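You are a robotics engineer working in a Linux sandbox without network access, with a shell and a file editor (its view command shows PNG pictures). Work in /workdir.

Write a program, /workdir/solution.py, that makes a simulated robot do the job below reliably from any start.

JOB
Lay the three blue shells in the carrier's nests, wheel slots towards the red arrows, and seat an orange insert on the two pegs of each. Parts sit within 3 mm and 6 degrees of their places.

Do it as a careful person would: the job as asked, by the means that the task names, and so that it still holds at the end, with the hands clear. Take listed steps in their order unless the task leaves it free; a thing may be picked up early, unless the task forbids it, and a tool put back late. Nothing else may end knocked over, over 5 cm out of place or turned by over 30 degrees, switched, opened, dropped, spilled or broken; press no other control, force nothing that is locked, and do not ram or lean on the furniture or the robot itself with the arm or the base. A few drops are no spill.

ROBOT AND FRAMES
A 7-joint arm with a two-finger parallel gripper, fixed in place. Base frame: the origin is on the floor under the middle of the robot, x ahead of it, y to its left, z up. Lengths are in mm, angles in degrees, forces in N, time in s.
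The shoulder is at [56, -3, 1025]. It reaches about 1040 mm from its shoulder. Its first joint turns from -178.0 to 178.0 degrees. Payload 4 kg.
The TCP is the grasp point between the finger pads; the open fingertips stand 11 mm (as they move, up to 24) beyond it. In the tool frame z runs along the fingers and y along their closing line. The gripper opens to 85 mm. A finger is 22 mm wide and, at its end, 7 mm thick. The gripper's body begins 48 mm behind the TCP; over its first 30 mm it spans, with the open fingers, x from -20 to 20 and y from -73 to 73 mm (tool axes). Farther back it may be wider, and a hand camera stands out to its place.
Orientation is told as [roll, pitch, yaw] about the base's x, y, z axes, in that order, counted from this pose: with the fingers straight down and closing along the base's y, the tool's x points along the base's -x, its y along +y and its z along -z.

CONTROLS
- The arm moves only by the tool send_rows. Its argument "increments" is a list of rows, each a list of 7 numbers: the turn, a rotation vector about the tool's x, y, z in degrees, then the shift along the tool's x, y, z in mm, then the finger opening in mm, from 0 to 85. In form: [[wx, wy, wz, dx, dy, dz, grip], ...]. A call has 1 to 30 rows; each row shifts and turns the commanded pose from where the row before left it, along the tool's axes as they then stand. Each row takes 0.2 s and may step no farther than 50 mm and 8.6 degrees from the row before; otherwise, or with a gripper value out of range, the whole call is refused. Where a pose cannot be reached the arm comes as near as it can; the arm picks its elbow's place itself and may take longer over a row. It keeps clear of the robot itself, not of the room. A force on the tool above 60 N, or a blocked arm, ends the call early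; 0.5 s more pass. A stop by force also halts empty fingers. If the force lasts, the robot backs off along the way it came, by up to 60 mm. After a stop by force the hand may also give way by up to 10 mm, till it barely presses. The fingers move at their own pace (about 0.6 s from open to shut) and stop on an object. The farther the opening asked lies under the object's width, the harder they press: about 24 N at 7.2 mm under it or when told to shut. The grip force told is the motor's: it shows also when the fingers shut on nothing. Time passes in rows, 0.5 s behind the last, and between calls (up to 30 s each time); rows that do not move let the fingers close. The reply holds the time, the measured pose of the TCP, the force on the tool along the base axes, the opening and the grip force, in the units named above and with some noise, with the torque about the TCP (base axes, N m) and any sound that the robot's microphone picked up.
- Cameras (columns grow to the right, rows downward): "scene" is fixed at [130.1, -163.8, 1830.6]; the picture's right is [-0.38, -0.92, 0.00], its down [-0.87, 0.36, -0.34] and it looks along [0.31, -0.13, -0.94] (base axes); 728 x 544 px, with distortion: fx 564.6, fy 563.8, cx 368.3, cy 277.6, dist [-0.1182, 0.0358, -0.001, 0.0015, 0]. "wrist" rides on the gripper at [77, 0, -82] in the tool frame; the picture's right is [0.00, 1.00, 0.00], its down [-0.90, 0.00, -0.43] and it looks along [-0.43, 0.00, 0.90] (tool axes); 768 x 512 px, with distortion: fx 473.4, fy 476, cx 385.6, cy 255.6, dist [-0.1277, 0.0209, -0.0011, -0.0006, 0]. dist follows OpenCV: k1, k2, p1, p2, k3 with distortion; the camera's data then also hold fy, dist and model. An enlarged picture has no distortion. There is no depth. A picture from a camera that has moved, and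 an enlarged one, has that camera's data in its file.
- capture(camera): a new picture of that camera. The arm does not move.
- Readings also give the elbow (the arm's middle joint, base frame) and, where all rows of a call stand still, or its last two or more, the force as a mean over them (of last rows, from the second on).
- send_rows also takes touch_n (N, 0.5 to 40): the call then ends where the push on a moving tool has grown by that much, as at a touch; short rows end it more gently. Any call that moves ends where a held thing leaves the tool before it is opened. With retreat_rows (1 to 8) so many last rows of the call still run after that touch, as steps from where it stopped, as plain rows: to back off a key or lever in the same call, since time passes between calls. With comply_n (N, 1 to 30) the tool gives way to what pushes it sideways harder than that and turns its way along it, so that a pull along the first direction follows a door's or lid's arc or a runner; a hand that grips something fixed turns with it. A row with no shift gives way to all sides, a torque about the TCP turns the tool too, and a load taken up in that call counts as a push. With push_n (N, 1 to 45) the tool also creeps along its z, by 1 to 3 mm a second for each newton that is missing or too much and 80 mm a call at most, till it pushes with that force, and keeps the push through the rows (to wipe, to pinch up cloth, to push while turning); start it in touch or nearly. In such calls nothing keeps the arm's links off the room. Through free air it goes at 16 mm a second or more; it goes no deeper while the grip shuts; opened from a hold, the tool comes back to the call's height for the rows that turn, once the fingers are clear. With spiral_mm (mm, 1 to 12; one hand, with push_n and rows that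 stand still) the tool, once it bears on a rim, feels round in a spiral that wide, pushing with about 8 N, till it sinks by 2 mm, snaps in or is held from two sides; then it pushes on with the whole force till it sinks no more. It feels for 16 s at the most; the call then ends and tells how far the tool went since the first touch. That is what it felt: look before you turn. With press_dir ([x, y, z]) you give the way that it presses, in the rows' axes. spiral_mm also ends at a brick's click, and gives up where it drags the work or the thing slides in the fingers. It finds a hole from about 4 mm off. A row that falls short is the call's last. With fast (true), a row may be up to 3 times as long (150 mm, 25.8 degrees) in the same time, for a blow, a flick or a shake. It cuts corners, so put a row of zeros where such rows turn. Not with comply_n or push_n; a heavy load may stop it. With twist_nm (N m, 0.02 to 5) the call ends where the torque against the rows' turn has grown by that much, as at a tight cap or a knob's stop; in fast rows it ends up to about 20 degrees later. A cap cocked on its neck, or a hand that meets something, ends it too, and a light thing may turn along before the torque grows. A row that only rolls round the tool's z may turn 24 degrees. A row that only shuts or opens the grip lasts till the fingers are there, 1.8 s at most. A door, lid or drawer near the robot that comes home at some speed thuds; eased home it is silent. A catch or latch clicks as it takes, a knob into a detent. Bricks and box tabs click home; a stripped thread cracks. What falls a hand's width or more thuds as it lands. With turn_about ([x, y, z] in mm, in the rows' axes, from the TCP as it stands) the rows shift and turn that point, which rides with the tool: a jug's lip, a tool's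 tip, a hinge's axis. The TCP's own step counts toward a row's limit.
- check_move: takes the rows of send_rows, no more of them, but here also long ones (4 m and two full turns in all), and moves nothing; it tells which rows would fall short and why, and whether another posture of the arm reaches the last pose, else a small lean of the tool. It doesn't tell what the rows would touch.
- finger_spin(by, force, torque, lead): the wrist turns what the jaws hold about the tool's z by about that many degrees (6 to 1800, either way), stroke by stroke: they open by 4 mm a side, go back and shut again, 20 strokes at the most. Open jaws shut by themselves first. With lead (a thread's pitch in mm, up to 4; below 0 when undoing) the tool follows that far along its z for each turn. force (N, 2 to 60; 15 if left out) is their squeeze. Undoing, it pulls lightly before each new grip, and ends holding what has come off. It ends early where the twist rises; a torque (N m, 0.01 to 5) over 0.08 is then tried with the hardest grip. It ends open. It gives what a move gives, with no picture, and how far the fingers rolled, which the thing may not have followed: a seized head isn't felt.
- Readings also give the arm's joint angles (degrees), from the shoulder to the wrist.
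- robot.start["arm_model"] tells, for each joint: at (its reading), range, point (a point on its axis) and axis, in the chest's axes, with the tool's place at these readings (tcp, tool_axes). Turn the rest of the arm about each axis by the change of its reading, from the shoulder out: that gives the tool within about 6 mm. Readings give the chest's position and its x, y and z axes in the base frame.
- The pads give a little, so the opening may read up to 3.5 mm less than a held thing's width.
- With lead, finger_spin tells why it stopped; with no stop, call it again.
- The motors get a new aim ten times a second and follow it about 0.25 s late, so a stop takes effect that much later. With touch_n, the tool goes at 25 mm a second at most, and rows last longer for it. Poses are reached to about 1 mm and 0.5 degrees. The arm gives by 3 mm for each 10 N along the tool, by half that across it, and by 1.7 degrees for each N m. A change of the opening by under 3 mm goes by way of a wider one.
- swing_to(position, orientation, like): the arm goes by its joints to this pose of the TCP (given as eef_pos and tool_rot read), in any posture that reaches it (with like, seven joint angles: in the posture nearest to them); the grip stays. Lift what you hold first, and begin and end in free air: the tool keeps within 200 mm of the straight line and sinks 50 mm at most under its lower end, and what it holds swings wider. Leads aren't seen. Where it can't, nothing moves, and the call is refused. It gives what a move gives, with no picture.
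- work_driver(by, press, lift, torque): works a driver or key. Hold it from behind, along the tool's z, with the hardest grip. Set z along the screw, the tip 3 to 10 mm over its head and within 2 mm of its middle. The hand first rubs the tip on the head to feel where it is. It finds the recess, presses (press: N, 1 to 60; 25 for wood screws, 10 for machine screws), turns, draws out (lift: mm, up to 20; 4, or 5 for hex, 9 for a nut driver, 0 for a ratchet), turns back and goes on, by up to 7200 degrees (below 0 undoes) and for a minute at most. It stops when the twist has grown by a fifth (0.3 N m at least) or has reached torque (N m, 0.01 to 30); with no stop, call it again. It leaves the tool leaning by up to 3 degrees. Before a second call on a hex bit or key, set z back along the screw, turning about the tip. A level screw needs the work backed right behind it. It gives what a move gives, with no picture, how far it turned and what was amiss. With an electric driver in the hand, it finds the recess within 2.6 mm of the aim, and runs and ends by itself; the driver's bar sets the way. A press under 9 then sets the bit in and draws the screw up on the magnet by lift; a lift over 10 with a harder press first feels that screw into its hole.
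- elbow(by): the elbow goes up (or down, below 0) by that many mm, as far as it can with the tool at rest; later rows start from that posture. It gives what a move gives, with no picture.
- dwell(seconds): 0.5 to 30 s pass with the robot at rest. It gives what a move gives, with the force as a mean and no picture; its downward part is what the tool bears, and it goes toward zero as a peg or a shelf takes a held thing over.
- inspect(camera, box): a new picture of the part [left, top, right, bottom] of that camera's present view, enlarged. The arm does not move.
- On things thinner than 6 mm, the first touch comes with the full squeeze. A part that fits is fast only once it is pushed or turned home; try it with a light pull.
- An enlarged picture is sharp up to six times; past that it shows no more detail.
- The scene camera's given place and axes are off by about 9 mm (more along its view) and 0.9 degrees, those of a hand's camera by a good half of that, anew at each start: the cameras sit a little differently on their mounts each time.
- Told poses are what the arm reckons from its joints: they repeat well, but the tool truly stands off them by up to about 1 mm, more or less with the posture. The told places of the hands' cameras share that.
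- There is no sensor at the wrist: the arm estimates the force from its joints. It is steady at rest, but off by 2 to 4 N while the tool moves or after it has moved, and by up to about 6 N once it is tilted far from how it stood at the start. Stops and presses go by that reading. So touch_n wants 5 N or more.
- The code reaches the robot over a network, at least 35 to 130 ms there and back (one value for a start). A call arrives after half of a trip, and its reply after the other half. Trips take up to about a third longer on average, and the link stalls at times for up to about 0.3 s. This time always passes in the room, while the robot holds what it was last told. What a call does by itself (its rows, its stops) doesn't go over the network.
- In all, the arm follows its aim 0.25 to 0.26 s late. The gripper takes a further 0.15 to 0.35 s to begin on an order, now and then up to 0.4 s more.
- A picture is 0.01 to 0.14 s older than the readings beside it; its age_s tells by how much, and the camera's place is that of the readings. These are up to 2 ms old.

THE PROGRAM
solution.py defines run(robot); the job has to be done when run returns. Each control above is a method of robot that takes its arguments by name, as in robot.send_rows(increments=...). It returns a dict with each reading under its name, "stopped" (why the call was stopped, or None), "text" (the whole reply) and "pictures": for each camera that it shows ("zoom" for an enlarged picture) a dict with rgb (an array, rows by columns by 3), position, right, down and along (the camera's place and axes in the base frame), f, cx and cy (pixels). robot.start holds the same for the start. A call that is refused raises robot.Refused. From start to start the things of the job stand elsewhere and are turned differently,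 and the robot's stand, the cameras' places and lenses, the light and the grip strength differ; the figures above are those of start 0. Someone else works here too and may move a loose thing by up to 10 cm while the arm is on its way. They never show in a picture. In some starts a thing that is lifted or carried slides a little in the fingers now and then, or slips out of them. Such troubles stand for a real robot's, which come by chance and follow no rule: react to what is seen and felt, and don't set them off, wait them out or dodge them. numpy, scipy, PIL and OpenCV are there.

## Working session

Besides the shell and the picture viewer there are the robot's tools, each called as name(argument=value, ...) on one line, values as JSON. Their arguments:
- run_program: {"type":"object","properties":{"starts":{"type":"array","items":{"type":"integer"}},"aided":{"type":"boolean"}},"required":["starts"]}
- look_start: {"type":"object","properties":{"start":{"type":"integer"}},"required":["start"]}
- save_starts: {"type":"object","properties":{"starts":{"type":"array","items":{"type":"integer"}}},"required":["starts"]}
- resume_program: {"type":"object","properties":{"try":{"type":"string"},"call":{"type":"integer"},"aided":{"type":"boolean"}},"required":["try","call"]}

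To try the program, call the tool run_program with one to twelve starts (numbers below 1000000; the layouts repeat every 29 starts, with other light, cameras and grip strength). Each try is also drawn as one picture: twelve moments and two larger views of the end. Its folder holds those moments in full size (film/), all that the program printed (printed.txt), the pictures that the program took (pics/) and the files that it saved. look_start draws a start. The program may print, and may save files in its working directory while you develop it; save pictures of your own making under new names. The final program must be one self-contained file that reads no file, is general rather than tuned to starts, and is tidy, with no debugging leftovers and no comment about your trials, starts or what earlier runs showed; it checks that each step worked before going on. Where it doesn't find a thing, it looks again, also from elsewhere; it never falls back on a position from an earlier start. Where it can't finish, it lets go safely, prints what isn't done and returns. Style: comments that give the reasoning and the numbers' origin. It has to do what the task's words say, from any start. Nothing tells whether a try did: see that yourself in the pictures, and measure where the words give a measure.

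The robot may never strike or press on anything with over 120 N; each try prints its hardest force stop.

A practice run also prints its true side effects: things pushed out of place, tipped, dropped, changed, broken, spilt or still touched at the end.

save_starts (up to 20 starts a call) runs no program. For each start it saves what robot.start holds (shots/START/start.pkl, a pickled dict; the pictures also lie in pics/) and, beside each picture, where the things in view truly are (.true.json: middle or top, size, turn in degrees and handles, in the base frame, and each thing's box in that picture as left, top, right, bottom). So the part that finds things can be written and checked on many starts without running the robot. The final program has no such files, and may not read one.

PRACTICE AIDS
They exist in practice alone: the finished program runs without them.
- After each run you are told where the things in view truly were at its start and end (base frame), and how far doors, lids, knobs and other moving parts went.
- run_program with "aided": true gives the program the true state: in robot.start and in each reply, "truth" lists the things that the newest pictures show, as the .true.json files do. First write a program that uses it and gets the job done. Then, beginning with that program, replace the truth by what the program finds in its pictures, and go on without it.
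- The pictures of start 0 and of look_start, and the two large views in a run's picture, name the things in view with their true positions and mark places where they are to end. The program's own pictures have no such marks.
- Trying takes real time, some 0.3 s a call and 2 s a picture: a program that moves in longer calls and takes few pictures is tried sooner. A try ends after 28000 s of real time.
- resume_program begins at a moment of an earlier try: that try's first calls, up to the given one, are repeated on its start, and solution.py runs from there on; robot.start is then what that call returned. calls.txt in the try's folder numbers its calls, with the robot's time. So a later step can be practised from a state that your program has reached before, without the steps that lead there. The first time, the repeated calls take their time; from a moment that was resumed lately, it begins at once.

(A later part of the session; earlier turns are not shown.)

```bash
cd /workdir; ls; ls dev runs; cat runs/007_start0/printed.txt | head -60; cat solution.py | tail -80
```

```text
dev
pics
runs
shots
solution.py
start0
dev:
ba0.py
ba1.pkl
ba1.py
base.py
chk.py
exp.py
fing.py
fitgeo.py
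geo.pkl
geo.py
models.py
mont.py
vis.py
x0.npy

runs:
003_start0
004_start0
005_start0
006_start0
007_start0
go [ 430 -400  900] [0.  0.  0.1] -> [429.8, -400.2, 899.4] [0.1, 0.1, 0.1] F [-1.4, -0.3, -0.3] op 30.4 0.1 None t 1.7 [-47.3, 39.1, 0.1, 77.9, -0.1, 63.2, -132.4]
  T [476.0, -425.0, 774.0] 9.0 0 [760.0, 788.0]
z [ 0.56651476  0.08972712 -0.81915204] -0.9876883405951378 -0.15643446504023073
go [ 376.4 -441.7  835.7] [-35.   0.  99.] -> [375.8, -442.6, 836.3] [-35.0, 0.1, 99.0] F [-0.1, 0.4, -1.1] op 19.6 0.2 None t 5.4 [-104.8, 58.6, -56.3, 95.4, 19.0, 35.6, -25.7]
go [ 404.7 -437.2  794.8] [-35.   0.  99.] -> [404.2, -437.6, 795.8] [-35.0, 0.0, 99.0] F [0.2, -0.2, -0.3] op 19.6 0.1 None t 8.1 [-99.6, 61.9, -52.3, 95.3, 20.1, 29.9, -26.8]
go [ 404.7 -437.2  794.8] [-35.   0.  99.] -> [404.2, -437.7, 795.7] [-35.0, 0.0, 99.0] F [0.0, 0.1, -0.4] op 2.0 18.2 None t 9.4 [-99.6, 61.9, -52.3, 95.3, 20.1, 29.9, -26.8]
  T [477.0, -425.0, 774.0] 9.0 0 [760.0, 789.0]
go [ 404.7 -437.2  834.8] [-35.   0.  99.] -> [404.0, -437.4, 835.5] [-34.9, 0.0, 99.0] F [-1.5, -1.8, -1.4] op 2.0 17.3 None t 10.8 [-100.5, 58.0, -54.5, 94.6, 17.7, 33.9, -27.2]
  T [476.0, -425.0, 814.0] 9.0 0 [800.0, 829.0]
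go [ 404.7 -437.2  800.8] [-35.   0.  99.] -> [404.1, -437.7, 801.0] [-35.0, 0.0, 99.0] F [-2.9, -1.1, 0.1] op 2.0 17.8 None t 12.3 [-99.8, 61.5, -52.9, 95.3, 20.3, 30.5, -27.3]
go [ 404.7 -437.2  788.8] [-35.   0.  99.] -> [403.1, -437.6, 793.1] [-35.0, 0.0, 99.1] F [-3.1, -1.2, 1.2] op 2.0 17.1 stopped in row 6: the force on the tool changed by as much as was asked; the commanded pose now lies on the row's line, as far along as the tool got t 14.4 [-99.7, 62.3, -52.3, 95.3, 20.5, 29.9, -26.8]
  T [476.0, -425.0, 777.0] 9.0 4 [758.0, 795.0]
go [ 403.1 -437.6  793.1] [-35.   0.  99.] -> [404.1, -437.2, 792.2] [-35.0, 0.0, 99.1] F [-1.4, -2.2, -1.3] op 16.1 0.0 None t 16.0 [-99.5, 62.3, -52.2, 95.3, 20.5, 29.7, -26.9]
go [ 374.8 -442.1  834.1] [-35.   0.  99.] -> [375.2, -441.2, 833.9] [-35.0, 0.0, 99.1] F [0.5, -1.3, 0.7] op 16.1 0.1 None t 17.5 [-104.6, 58.4, -55.6, 95.7, 18.2, 35.1, -24.9]
  T [477.0, -425.0, 774.0] 10.0 0 [760.0, 788.0]
go [ 430 -400  900] [ 0.  0. 99.] -> [429.6, -400.2, 899.6] [-0.2, 0.0, 98.9] F [0.4, -0.2, -1.5] op 29.9 0.1 None t 19.1 [-66.5, 44.1, -35.8, 77.2, 26.1, 66.8, -52.9]
  T [477.0, -425.0, 774.0] 10.0 0 [760.0, 788.0]
z [ 0.32374437 -0.27165378 -0.90630779] -0.7660444431189779 0.6427876096865395
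go [ 402. -394.  844.] [ 25.   0. 230.] -> [403.3, -393.3, 843.4] [24.9, 0.0, -129.9] F [-0.6, -1.7, 1.1] op 20.0 0.1 None t 23.1 [-87.3, 44.3, -53.8, 113.5, 76.9, 30.4, 33.7]
go [ 418.2 -407.6  798.7] [ 25.   0. 230.] -> [418.8, -406.5, 798.2] [24.8, 0.0, -130.1] F [-0.1, -1.8, 1.4] op 20.0 0.1 None t 25.9 [-81.9, 49.4, -46.9, 111.3, 86.0, 27.5, 25.9]
go [ 418.2 -407.6  798.7] [ 25.   0. 230.] -> [418.9, -406.3, 798.5] [24.9, 0.1, -130.0] F [0.1, -1.5, 1.9] op 2.4 18.2 None t 27.0 [-82.0, 49.4, -47.0, 111.4, 86.0, 27.4, 26.0]
  T [478.0, -422.0, 775.0] 13.0 2 [759.0, 792.0]
go [ 418.2 -407.6  838.7] [ 25.   0. 230.] -> [419.3, -406.3, 838.4] [24.8, 0.0, -130.2] F [-0.2, -0.8, 0.4] op 2.4 18.2 None t 28.4 [-85.2, 46.5, -52.9, 109.8, 75.6, 31.7, 35.5]
  T [478.0, -422.0, 814.0] 13.0 2 [797.0, 830.0]
go [ 418.2 -407.6  804.7] [ 25.   0. 230.] -> [418.5, -406.5, 803.8] [24.8, 0.0, -130.1] F [0.9, -1.1, 0.2] op 2.4 18.1 None t 29.9 [-82.1, 48.7, -47.3, 111.2, 84.0, 27.7, 27.7]
go [ 418.2 -407.6  792.7] [ 25.   0. 230.] -> [418.5, -406.7, 797.7] [24.9, 0.1, -130.1] F [-0.6, -1.5, 1.7] op 2.4 17.7 stopped in row 6: the force on the tool changed by as much as was asked; the commanded pose now lies on the row's line, as far along as the tool got t 31.8 [-81.9, 49.5, -46.9, 111.4, 86.3, 27.4, 25.7]
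  T [478.0, -422.0, 775.0] 13.0 2 [759.0, 791.0]
go [ 418.5 -406.7  797.7] [ 25.   0. 230.] -> [418.5, -406.7, 797.7] [24.9, 0.1, -130.1] F [-0.1, -2.2, 0.0] op 16.1 0.1 None t 33.4 [-81.9, 49.5, -46.9, 111.4, 86.3, 27.4, 25.7]
go [ 402.3 -393.1  843. ] [ 25.   0. 230.] -> [402.5, -393.3, 842.9] [24.9, 0.1, -130.1] F [0.6, -1.7, 1.2] op 16.1 0.1 None t 35.2 [-86.7, 43.7, -52.4, 113.6, 76.1, 29.3, 34.0]
  T [478.0, -423.0, 774.0] 13.0 0 [760.0, 788.0]
go [ 430 -400  900] [  0.   0. 230.] -> [430.7, -399.6, 899.6] [0.0, -0.1, -129.9] F [-0.1, -0.4, 0.9] op 29.9 0.0 None t 36.8 [-73.0, 49.7, -52.3, 76.7, 39.4, 72.3, 69.2]
  T [478.0, -423.0, 774.0] 13.0 0 [760.0, 788.0]
z [ 0.08426815 -0.36500545 -0.92718385] -0.22495105434386503 0.9743700647852352
go [ 469.1 -360.8  849.9] [ 22.   0. 193.] -> [469.8, -361.0, 849.5] [21.9, 0.0, -167.0] F [0.6, -1.0, 0.5] op 20.0 0.2 None t 38.8 [-44.1, 36.9, -16.6, 101.2, 46.5, 35.9, 8.3]
go [ 473.3 -379.   803.5] [ 22.   0. 193.] -> [473.6, -378.9, 802.7] [21.8, -0.2, -166.9] F [1.7, -0.9, 0.8] op 20.0 0.0 None t 41.5 [-42.7, 42.6, -12.5, 100.4, 50.2, 30.6, 5.3]
go [ 473.3 -379.   803.5] [ 22.   0. 193.] -> [473.5, -378.9, 803.0] [21.9, -0.1, -166.9] F [1.5, -1.0, 1.1] op 3.3 19.3 None t 42.8 [-42.7, 42.6, -12.5, 100.5, 50.3, 30.5, 5.3]
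  T [478.0, -423.0, 775.0] 14.0 2 [759.0, 791.0]
go [ 473.3 -379.   843.5] [ 22.   0. 193.] -> [473.9, -379.0, 843.0] [21.8, -0.1, -166.9] F [0.2, 0.0, 0.3] op 3.3 19.8 None t 44.2 [-45.2, 38.8, -16.2, 98.8, 46.0, 35.8, 10.6]
  T [479.0, -423.0, 815.0] 14.0 1 [799.0, 831.0]
go [ 473.3 -379.   809.5] [ 22.   0. 193.] -> [473.3, -378.6, 808.6] [21.8, -0.2, -166.9] F [-0.4, -1.1, 0.6] op 3.3 19.5 None t 45.8 [-42.8, 41.9, -12.6, 100.4, 49.2, 31.1, 6.4]
go [ 473.3 -379.   797.5] [ 22.   0. 193.] -> [473.5, -378.7, 802.5] [22.0, 0.0, -166.9] F [-0.9, -0.8, 1.3] op 3.3 19.3 stopped in row 6: the force on the tool changed by as much as was asked; the commanded pose now lies on the row's line, as far along as the tool got t 47.7 [-42.3, 42.5, -11.8, 100.7, 50.1, 29.9, 5.1]
  T [479.0, -422.0, 775.0] 14.0 2 [759.0, 791.0]
go [ 473.5 -378.7  802.5] [ 22.   0. 193.] -> [473.6, -378.7, 802.5] [22.0, 0.0, -166.9] F [-0.4, -1.0, 0.5] op 16.1 0.0 None t 49.1 [-42.3, 42.5, -11.8, 100.7, 50.1, 29.9, 5.1]
go [ 469.3 -360.4  848.9] [ 22.   0. 193.] -> [468.9, -361.0, 848.9] [22.0, 0.0, -166.9] F [-0.5, -1.9, 0.7] op 16.1 0.0 None t 50.8 [-43.3, 36.7, -15.3, 101.7, 45.9, 35.0, 8.6]
  T [479.0, -423.0, 774.0] 14.0 0 [760.0, 788.0]
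go [ 430 -400  900] [  0.   0. 193.] -> [430.3, -399.6, 899.5] [0.1, 0.0, -167.0] F [-1.0, 1.2, 0.7] op 29.9 0.0 None t 52.1 [-66.9, 44.5, -37.1, 77.1, 27.3, 67.2, 40.2]
  T [479.0, -423.0, 774.0] 14.0 0 [760.0, 788.0]
z [-0.62369407 -0.1555044  -0.76604444] 0.9702957262759965 0.24192189559966773
go [ 580.3 -398.6  830.2] [ 40.   0. 104.] -> [559.7, -399.2, 840.3] [34.6, 0.2, 116.6] F [-0.1, 0.9, 1.5] op 20.0 0.2 None t 55.4 [-26.1, 81.4, -0.5, 7.3, 29.5, 111.2, -31.6]
go [ 549.2 -406.4  791.9] [ 40.   0. 104.] -> [534.7, -411.3, 798.9] [34.6, 0.1, 116.6] F [0.1, -0.4, 1.1] op 20.0 0.1 None t 58.2 [-28.1, 76.0, -1.3, 27.6, 28.9, 97.5, -37.4]
go [ 549.2 -406.4  791.9] [ 40.   0. 104.] -> [534.7, -411.3, 799.0] [34.6, 0.1, 116.6] F [0.6, -0.8, 1.4] op 0.0 19.7 None t 59.5 [-28.1, 75.9, -1.3, 27.6, 28.9, 97.5, -37.4]
  T [475.0, -424.0, 776.0] 14.0 3 [759.0, 794.0]
go [ 549.2 -406.4  831.9] [ 40.   0. 104.] -> [530.9, -413.4, 838.9] [34.5, 0.1, 116.6] F [0.0, 0.8, 1.1] op 0.0 19.4 None t 60.9 [-28.3, 72.7, -0.9, 27.5, 28.9, 100.2, -35.5]
  T [475.0, -425.0, 774.0] 14.0 0 [760.0, 788.0]
go [ 549.2 -406.4  797.9] [ 40.   0. 104.] -> [534.1, -411.8, 804.5] [34.7, 0.0, 116.6] F [0.3, 0.7, 0.2] op 0.0 19.8 None t 62.4 [-28.0, 75.6, -0.6, 27.4, 28.5, 97.9, -37.0]
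go [ 549.2 -406.4  785.9] [ 40.   0. 104.] -> [535.6, -411.0, 792.6] [34.6, 0.1, 116.6] F [0.7, 0.5, 1.2] op 0.0 19.7 None t 64.2 [-27.9, 76.6, -0.6, 27.1, 28.3, 97.2, -37.4]
  T [479.0, -423.0, 782.0] 13.0 13 [754.0, 810.0]
go [ 549.2 -406.4  785.9] [ 40.   0. 104.] -> [535.4, -411.1, 793.0] [34.6, 0.1, 116.6] F [0.0, 0.3, 1.5] op 15.6 0.2 None t 65.8 [-27.9, 76.6, -0.6, 27.2, 28.3, 97.2, -37.4]
go [ 580.3 -398.6  824.2] [ 40.   0. 104.] -> [561.1, -398.5, 833.3] [34.5, 0.1, 116.6] F [1.0, 1.3, 0.8] op 16.1 0.0 None t 67.5 [-26.0, 82.1, 0.7, 6.8, 28.3, 111.0, -31.6]
  T [480.0, -424.0, 774.0] 16.0 0 [760.0, 788.0]
    for side in (-1, 0, 1):
        g = (u[:, None] + s[None, :, None] * n[:, None] + side * t[:, None]).astype(np.float32)
        prof = prof + cv2.remap(view.layer(shape.tone), g[..., 0], g[..., 1], cv2.INTER_LINEAR, borderMode=cv2.BORDER_REPLICATE) / 3
    fall = prof[:, :-2] - prof[:, 2:]
    k = np.argmax(fall * np.exp(-0.5 * (s[1:-1] / r) ** 2), 1); kk = np.clip(k, 1, 2 * r - 1); i = np.arange(len(k))
    a, b, c = fall[i, kk - 1], fall[i, kk], fall[i, kk + 1]
    at = kk - r + np.clip(0.5 * (a - c) / np.minimum(a - 2 * b + c, -1e-6), -1, 1)
    wgt = np.clip(b / (np.percentile(b, 70) + 1e-6), 0, 1) ** 2 * (k == kk)
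    return S, u + at[:, None] * n, n, wgt

def mirror(xy, axis=1):
    xy = np.array(xy, float); m = xy[::-1].copy(); m[:, axis] *= -1; return np.vstack([xy, m])
def ring(xy, z): return np.c_[np.array(xy, float), np.full(len(xy), z)]
def prism(xy, z0, z1): return np.vstack([ring(xy, z0), ring(xy, z1)])
def circle(x, y, r, n=12):
    a = np.arange(n) * 2 * np.pi / n; return np.c_[x + r * np.cos(a), y + r * np.sin(a)]
def rod(a, b, section):
    a, b = np.array(a, float), np.array(b, float); side = np.array([b[1] - a[1], a[0] - b[0]]) / np.linalg.norm(b - a)
    return np.array([[*(end + w * side), z] for end in (a, b) for w, z in section])
def red(c): return c[..., 0] / 255
def tan(c): return (c[..., 0] - c[..., 2]) / (c[..., 0] + c[..., 2] + 30)
def insert_shape():
    section = mirror([(0.45, 0.83), (0.81, 1.26), (1.0, 2.88), (0.86, 3.56)], 0)
    half = [prism([(0.94, -13.82), (12.43, -13.02), (10.35, -5.67), (0.87, -5.84)], 0.3, 3.5),
            prism([(18.91, -12.72), (27.64, -5.94), (21.9, -0.44), (14.08, -5.99)], 0.3, 3.5),
            prism(circle(17.39, 5.32, 1.81, 8), 0.86, 3.5),
            rod((1.68, 9.5), (2.36, -6.5), section), rod((5.57, 9.5), (8.85, -6.5), section),
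            rod((8.41, 10), (15.61, -5.3), section), rod((11.87, 12), (22.97, -1.5), section)]
    solids = half + [s * [-1, 1, 1] for s in half]
    solids.append(prism(mirror([(11.75, 13.94), (13.66, 11.56), (8.53, 9.85), (4.06, 8.99)], 0), 0.3, 3.45))
    for s in solids:
        s[:, 2] *= 1 - 0.4 * (s[:, 0] / 28) ** 2 - 0.08 * (s[:, 1] / 14) ** 2 + 0.09 * s[:, 1] / 14
    return Shape(orange, 0.7, solids)
INSERT = insert_shape()
HOLES = Shape(red, 0.4, [], [[ring(circle(x, 11, 1.06), 3.6)] for x in (-7, 7)])
PEGS = Shape(tan, 0.3, [np.vstack([ring(circle(x, 11, r), z) for r, z in [(0.75, 2.5), (0.75, 6.7), (0.65, 7.05), (0.4, 7.3), (0.1, 7.4)]]) for x in (-7, 7)])
def solve(sightings, sigma, reaches):
    sigma = np.array(sigma, float); x = np.zeros(len(sigma)); free = np.flatnonzero(sigma > 0)
    for reach in reaches:
        H, g, hits = np.diag(sigma[free] ** -2.0), x[free] / sigma[free] ** 2, []
        for view, shape, place in sightings:
            T = place(x); S, q, n, w = match(view, shape, T, reach)
            if len(S) == 0: hits.append(0); continue
            P = shape.points(S)[0]
            def miss(T): return np.sum((view.project(apply(T, P)) - q) * n, 1)
            r = miss(T); px = view.f[0] / np.median(apply(T, P)[:, 2])
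            hits.append(np.mean((abs(r) < max(1.0, 0.3 * px)) & (w > 0.1)))
            w = w / (1 + (r / max(0.5, reach * px / 3)) ** 2) ** 2
            J = np.array([(miss(place(x + 1e-3 * np.eye(len(x))[i])) - r) / 1e-3 for i in free]).T
            H += J.T @ (J * w[:, None]); g = g + J.T @ (w * r)
        x[free] -= np.linalg.solve(H, g)
    return x, hits

a_=np.radians(25.47)
NOM=pose(np.array([[0,1,0],[-np.cos(a_),0,-np.sin(a_)],[-np.sin(a_),0,np.cos(a_)]]).T,[76.9,0,-81.4])
MOUNT=NOM@nudge([-4.93,-3.13,6.15,0.48,0.15,-0.43])
def flat(x,y,z,yaw): return pose(Rot.from_euler('z',yaw,degrees=True).as_matrix(),[x,y,z])
def tool(a): return pose(rot_of(a.last['tool_rot']),a.last['eef_pos'])
def see(a,name,box=None):
    r=a.snap(name,box=box); return View(list(r['pictures'].values())[0],tool(a))
def tr(r,*names):
    for o in r['truth']:
        if o['name'] in names: print('   T',o['name'],o['centre'],o['yaw'],o['tilt'],o['foot_top_z'])
def show(T): return np.r_[T[:3,3],Rot.from_matrix(T[:3,:3]).as_euler('xyz',degrees=True)].round(2).tolist()
def run(robot):
    a=Arm(robot); B='blue mouse shell'
    def shell():
        r=a.snap('x'); o=min([o for o in r['truth'] if o['name']==B],key=lambda o:np.hypot(o['centre'][0]-476,o['centre'][1]+425)); print('  T',o['centre'],o['yaw'],o['tilt'],o['foot_top_z']); return o
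    # (point on the rim's middle, outward direction, wall lean, tool lean)
    for k,(pt,out,lean) in enumerate([((-62.4,0,21.5),180,35),((-49.8,23,24),130,25),((6,38.7,28.5),90,22),((62.4,0,19.5),0,40)]):
        a.go([430,-400,900],[0,0,a.a[2]],g=30); o=shell(); S=flat(o['centre'][0]-.5,o['centre'][1]-1,760,o['yaw'])
        oy=o['yaw']+out
        yaw=(oy+90+41)%360-41; sgn=1
        if yaw>230: yaw-=180; sgn=-1
        if yaw<50: yaw+=180; sgn=-1
        e=[sgn*lean,0,yaw]; R=rot_of(e); print('z',R[:,2],np.cos(np.radians(oy)),np.sin(np.radians(oy)))
        p=apply(S,pt)+R[:,2]*(8-24.2)
        a.go(p-R[:,2]*50,e,g=20); a.go(p,step=8,touch_n=8,still=1); a.go(a.p,g=0); shell()
        a.go(a.p+[0,0,40],step=10); shell(); a.snap(f'h{k}',cam='scene',box=[350,200,470,290]); a.snap(f'w{k}')
        a.go(a.p+[0,0,-34],step=10); a.go(a.p+[0,0,-12],step=2,touch_n=6); shell(); a.go(a.p,g=16,still=2); a.go(a.p-R[:,2]*50,step=10); shell()
```

```bash
cd /workdir; cat dev/base.py; echo ------; cat dev/vis.py; echo ------; cat dev/models.py
```

```text
import numpy as np, cv2, pickle
from scipy.spatial.transform import Rotation as Rot
R0=np.diag([-1.,1.,-1.])
def rot_of(rpy): return Rot.from_euler('xyz',rpy,degrees=True).as_matrix()@R0
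def down(yaw,pitch=0,roll=0): return rot_of([roll,pitch,yaw])
class Arm:
    def __init__(s,robot):
        s.r=robot; s.last=robot.start; s.p=np.array(s.last['eef_pos'],float); s.a=np.array(s.last['tool_rot'],float); s.g=s.last['opening'] if s.last['opening']<84 else 85
    def rows(s,p,a,g,step=45,turn=8):
        d=np.array(p,float)-s.p; da=np.array(a,float)-s.a
        n=int(max(1,np.ceil(np.linalg.norm(d)/step),np.ceil(np.linalg.norm(da)/turn)))
        out=[];Rc=rot_of(s.a)
        for i in range(n):
            Rn=rot_of(s.a+da*(i+1)/n)
            out.append([*map(float,Rot.from_matrix(Rc.T@Rn).as_rotvec(degrees=True)),*map(float,Rc.T@d/n),float(g)])
            Rc=Rn
        return out
    def go(s,p,a=None,g=None,step=45,still=0,**kw):
        a=s.a if a is None else np.array(a,float)
        g=s.g if g is None else g
        rows=s.rows(p,a,g,step)+[[0,0,0,0,0,0,float(g)]]*still
        for i in range(0,len(rows),30):
            s.last=s.r.send_rows(increments=rows[i:i+30],**kw)
            if s.last['stopped']: break
        s.g=g
        if s.last['stopped']:
            s.p=np.array(s.last['eef_pos'],float); s.a=a
        else: s.p=np.array(p,float); s.a=a
        L=s.last
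        print('go',np.round(p,1),a,'->',L['eef_pos'],L['tool_rot'],'F',L['ft_force'],'op',L['opening'],L['grip_force'],L['stopped'],'t',L['time'],L['joint angles'])
        return s.last
    def snap(s,name,cam='wrist',box=None):
        r=s.r.capture(camera=cam) if box is None else s.r.inspect(camera=cam,box=box)
        pickle.dump(r,open(name+'.pkl','wb'))
        return r
    def look(s,name,pt,dist,yaw=0,pitch=25.5,roll=0,zoom=None):
        R=down(yaw,pitch,roll)
        al=R@np.array([-0.43,0,0.903]); c=np.array(pt)-al*dist
        s.go(c-R@np.array([77,0,-82.]),[roll,pitch,yaw],still=4)
        s.snap(name)
        if zoom: s.snap(name+'z',box=[384-384/zoom,256-256/zoom,384+384/zoom,256+256/zoom])
------
import numpy as np, cv2
from scipy.spatial.transform import Rotation as Rot

def pose(R=np.eye(3), p=(0, 0, 0)):
    T = np.eye(4); T[:3, :3] = R; T[:3, 3] = p; return T
def nudge(x):
    return pose(Rot.from_rotvec(x[3:6], degrees=True).as_matrix(), x[:3])
def apply(T, P):
    return np.asarray(P, float) @ T[:3, :3].T + T[:3, 3]
inv = np.linalg.inv

class View:
    def __init__(self, pic, tool):
        self.rgb = pic['rgb'].astype(np.float32); self.tool = tool
        self.f = np.array([pic['f'], pic.get('fy', pic['f'])]); self.c = np.array([pic['cx'], pic['cy']])
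        self.dist = np.array(pic.get('dist', np.zeros(5)), float); self.cache = {}
    def project(self, P):
        z = np.maximum(P[:, 2], 1.0)
        x, y = P[:, 0] / z, P[:, 1] / z
        k1, k2, p1, p2, k3 = self.dist
        r = np.minimum(x * x + y * y, 2.0)
        a = 1 + r * (k1 + r * (k2 + r * k3))
        return np.c_[x * a + 2 * p1 * x * y + p2 * (r + 2 * x * x), y * a + p1 * (r + 2 * y * y) + 2 * p2 * x * y] * self.f + self.c
    def layer(self, tone):
        if tone not in self.cache:
            self.cache[tone] = cv2.GaussianBlur(tone(self.rgb), (0, 0), 0.8)
        return self.cache[tone]

def dark(c): return -c.mean(2) / 255
def blue(c): return (c[..., 2] - c[..., 1]) / (c[..., 2] + c[..., 1] + 30)
def orange(c): return (c[..., 0] - c[..., 1]) / (c[..., 0] + c[..., 1] + 30)

def depth_in(hull, pts):
    e = np.roll(hull, -1, 0) - hull
    n = np.c_[-e[:, 1], e[:, 0]] / (np.linalg.norm(e, axis=1)[:, None] + 1e-12)
    return (pts @ n.T - np.sum(hull * n, 1)).min(1)

class Shape:
    def __init__(self, tone, step, solids, holes=()):
        self.tone, self.step = tone, step
        self.parts = [np.array(s, float) for s in solids] + [np.array(r, float) for h in holes for r in h]
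        self.group = [-1] * len(solids) + [k for k, h in enumerate(holes) for r in h]
    def outline(self, T):
        hulls = []; out = []
        for V in self.parts:
            q = apply(T, V); q = q[:, :2] / q[:, 2:]
            i = cv2.convexHull(q.astype(np.float32), returnPoints=False).ravel(); hulls.append((i, q[i]))
        for k, (V, (i, _)) in enumerate(zip(self.parts, hulls)):
            j = np.roll(i, -1); n = np.maximum(1, np.round(np.linalg.norm(V[i] - V[j], axis=1) / self.step)).astype(int)
            e = np.repeat(np.arange(len(i)), n); t = (np.arange(n.sum()) - np.repeat(np.cumsum(n) - n, n) + .5) / n[e]
            a, b = (i[e], j[e]) if self.group[k] < 0 else (j[e], i[e])
            out.append(np.c_[np.full(len(e), k), a, b, t])
        S = np.vstack(out); P, D = self.points(S); q = apply(T, P); z = q[:, 2]; q = q[:, :2] / q[:, 2:]
        keep = np.ones(len(S), bool); g = np.array(self.group)[S[:, 0].astype(int)]
        for k, (_, h) in enumerate(hulls):
            m = (g == self.group[k]) & (S[:, 0] != k); d = depth_in(h, q[m]) * z[m]
            keep[m] &= (d < -0.2) if self.group[k] < 0 else (d > 0.05)
        return S[keep]
    def points(self, S):
        off = np.cumsum([0] + [len(v) for v in self.parts]); V = np.vstack(self.parts); k = off[S[:, 0].astype(int)]
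        A, B = V[k + S[:, 1].astype(int)], V[k + S[:, 2].astype(int)]
        return A + (B - A) * S[:, 3:], B - A

def match(view, shape, T, reach):
    S = shape.outline(T); P, D = shape.points(S)
    Pc = apply(T, P); u = view.project(Pc)
    t = view.project(apply(T, P + 0.01 * D)) - u; t /= np.linalg.norm(t, axis=1)[:, None] + 1e-12
    n = np.c_[t[:, 1], -t[:, 0]]
    r = int(np.clip(np.ceil(reach * view.f[0] / np.median(Pc[:, 2])), 3, 60))
    h, w = view.rgb.shape[:2]
    ok = (u[:, 0] > 3) & (u[:, 0] < w - 4) & (u[:, 1] > 3) & (u[:, 1] < h - 4)
    S, u, t, n = S[ok], u[ok], t[ok], n[ok]
    if len(S) == 0: return S, u, n, np.zeros(0)
    s = np.arange(-r - 1, r + 2); prof = 0
    for side in (-1, 0, 1):
        g = (u[:, None] + s[None, :, None] * n[:, None] + side * t[:, None]).astype(np.float32)
        prof = prof + cv2.remap(view.layer(shape.tone), g[..., 0], g[..., 1], cv2.INTER_LINEAR, borderMode=cv2.BORDER_REPLICATE) / 3
    fall = prof[:, :-2] - prof[:, 2:]
    k = np.argmax(fall * np.exp(-0.5 * (s[1:-1] / r) ** 2), 1); kk = np.clip(k, 1, 2 * r - 1); i = np.arange(len(k))
    a, b, c = fall[i, kk - 1], fall[i, kk], fall[i, kk + 1]
    at = kk - r + np.clip(0.5 * (a - c) / np.minimum(a - 2 * b + c, -1e-6), -1, 1)
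    wgt = np.clip(b / (np.percentile(b, 70) + 1e-6), 0, 1) ** 2 * (k == kk)
    return S, u + at[:, None] * n, n, wgt

def mirror(xy, axis=1):
    xy = np.array(xy, float); m = xy[::-1].copy(); m[:, axis] *= -1; return np.vstack([xy, m])
def ring(xy, z): return np.c_[np.array(xy, float), np.full(len(xy), z)]
def prism(xy, z0, z1): return np.vstack([ring(xy, z0), ring(xy, z1)])
def circle(x, y, r, n=12):
    a = np.arange(n) * 2 * np.pi / n; return np.c_[x + r * np.cos(a), y + r * np.sin(a)]
def rod(a, b, section):
    a, b = np.array(a, float), np.array(b, float); side = np.array([b[1] - a[1], a[0] - b[0]]) / np.linalg.norm(b - a)
    return np.array([[*(end + w * side), z] for end in (a, b) for w, z in section])
------
def red(c): return c[..., 0] / 255
def tan(c): return (c[..., 0] - c[..., 2]) / (c[..., 0] + c[..., 2] + 30)
def insert_shape():
    section = mirror([(0.45, 0.83), (0.81, 1.26), (1.0, 2.88), (0.86, 3.56)], 0)
    half = [prism([(0.94, -13.82), (12.43, -13.02), (10.35, -5.67), (0.87, -5.84)], 0.3, 3.5),
            prism([(18.91, -12.72), (27.64, -5.94), (21.9, -0.44), (14.08, -5.99)], 0.3, 3.5),
            prism(circle(17.39, 5.32, 1.81, 8), 0.86, 3.5),
            rod((1.68, 9.5), (2.36, -6.5), section), rod((5.57, 9.5), (8.85, -6.5), section),
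            rod((8.41, 10), (15.61, -5.3), section), rod((11.87, 12), (22.97, -1.5), section)]
    solids = half + [s * [-1, 1, 1] for s in half]
    solids.append(prism(mirror([(11.75, 13.94), (13.66, 11.56), (8.53, 9.85), (4.06, 8.99)], 0), 0.3, 3.45))
    for s in solids:
        s[:, 2] *= 1 - 0.4 * (s[:, 0] / 28) ** 2 - 0.08 * (s[:, 1] / 14) ** 2 + 0.09 * s[:, 1] / 14
    return Shape(orange, 0.7, solids)
INSERT = insert_shape()
HOLES = Shape(red, 0.4, [], [[ring(circle(x, 11, 1.06), 3.6)] for x in (-7, 7)])
PEGS = Shape(tan, 0.3, [np.vstack([ring(circle(x, 11, r), z) for r, z in [(0.75, 2.5), (0.75, 6.7), (0.65, 7.05), (0.4, 7.3), (0.1, 7.4)]]) for x in (-7, 7)])
def solve(sightings, sigma, reaches):
    sigma = np.array(sigma, float); x = np.zeros(len(sigma)); free = np.flatnonzero(sigma > 0)
    for reach in reaches:
        H, g, hits = np.diag(sigma[free] ** -2.0), x[free] / sigma[free] ** 2, []
        for view, shape, place in sightings:
            T = place(x); S, q, n, w = match(view, shape, T, reach)
            if len(S) == 0: hits.append(0); continue
            P = shape.points(S)[0]
            def miss(T): return np.sum((view.project(apply(T, P)) - q) * n, 1)
            r = miss(T); px = view.f[0] / np.median(apply(T, P)[:, 2])
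            hits.append(np.mean((abs(r) < max(1.0, 0.3 * px)) & (w > 0.1)))
            w = w / (1 + (r / max(0.5, reach * px / 3)) ** 2) ** 2
            J = np.array([(miss(place(x + 1e-3 * np.eye(len(x))[i])) - r) / 1e-3 for i in free]).T
            H += J.T @ (J * w[:, None]); g = g + J.T @ (w * r)
        x[free] -= np.linalg.solve(H, g)
    return x, hits
```

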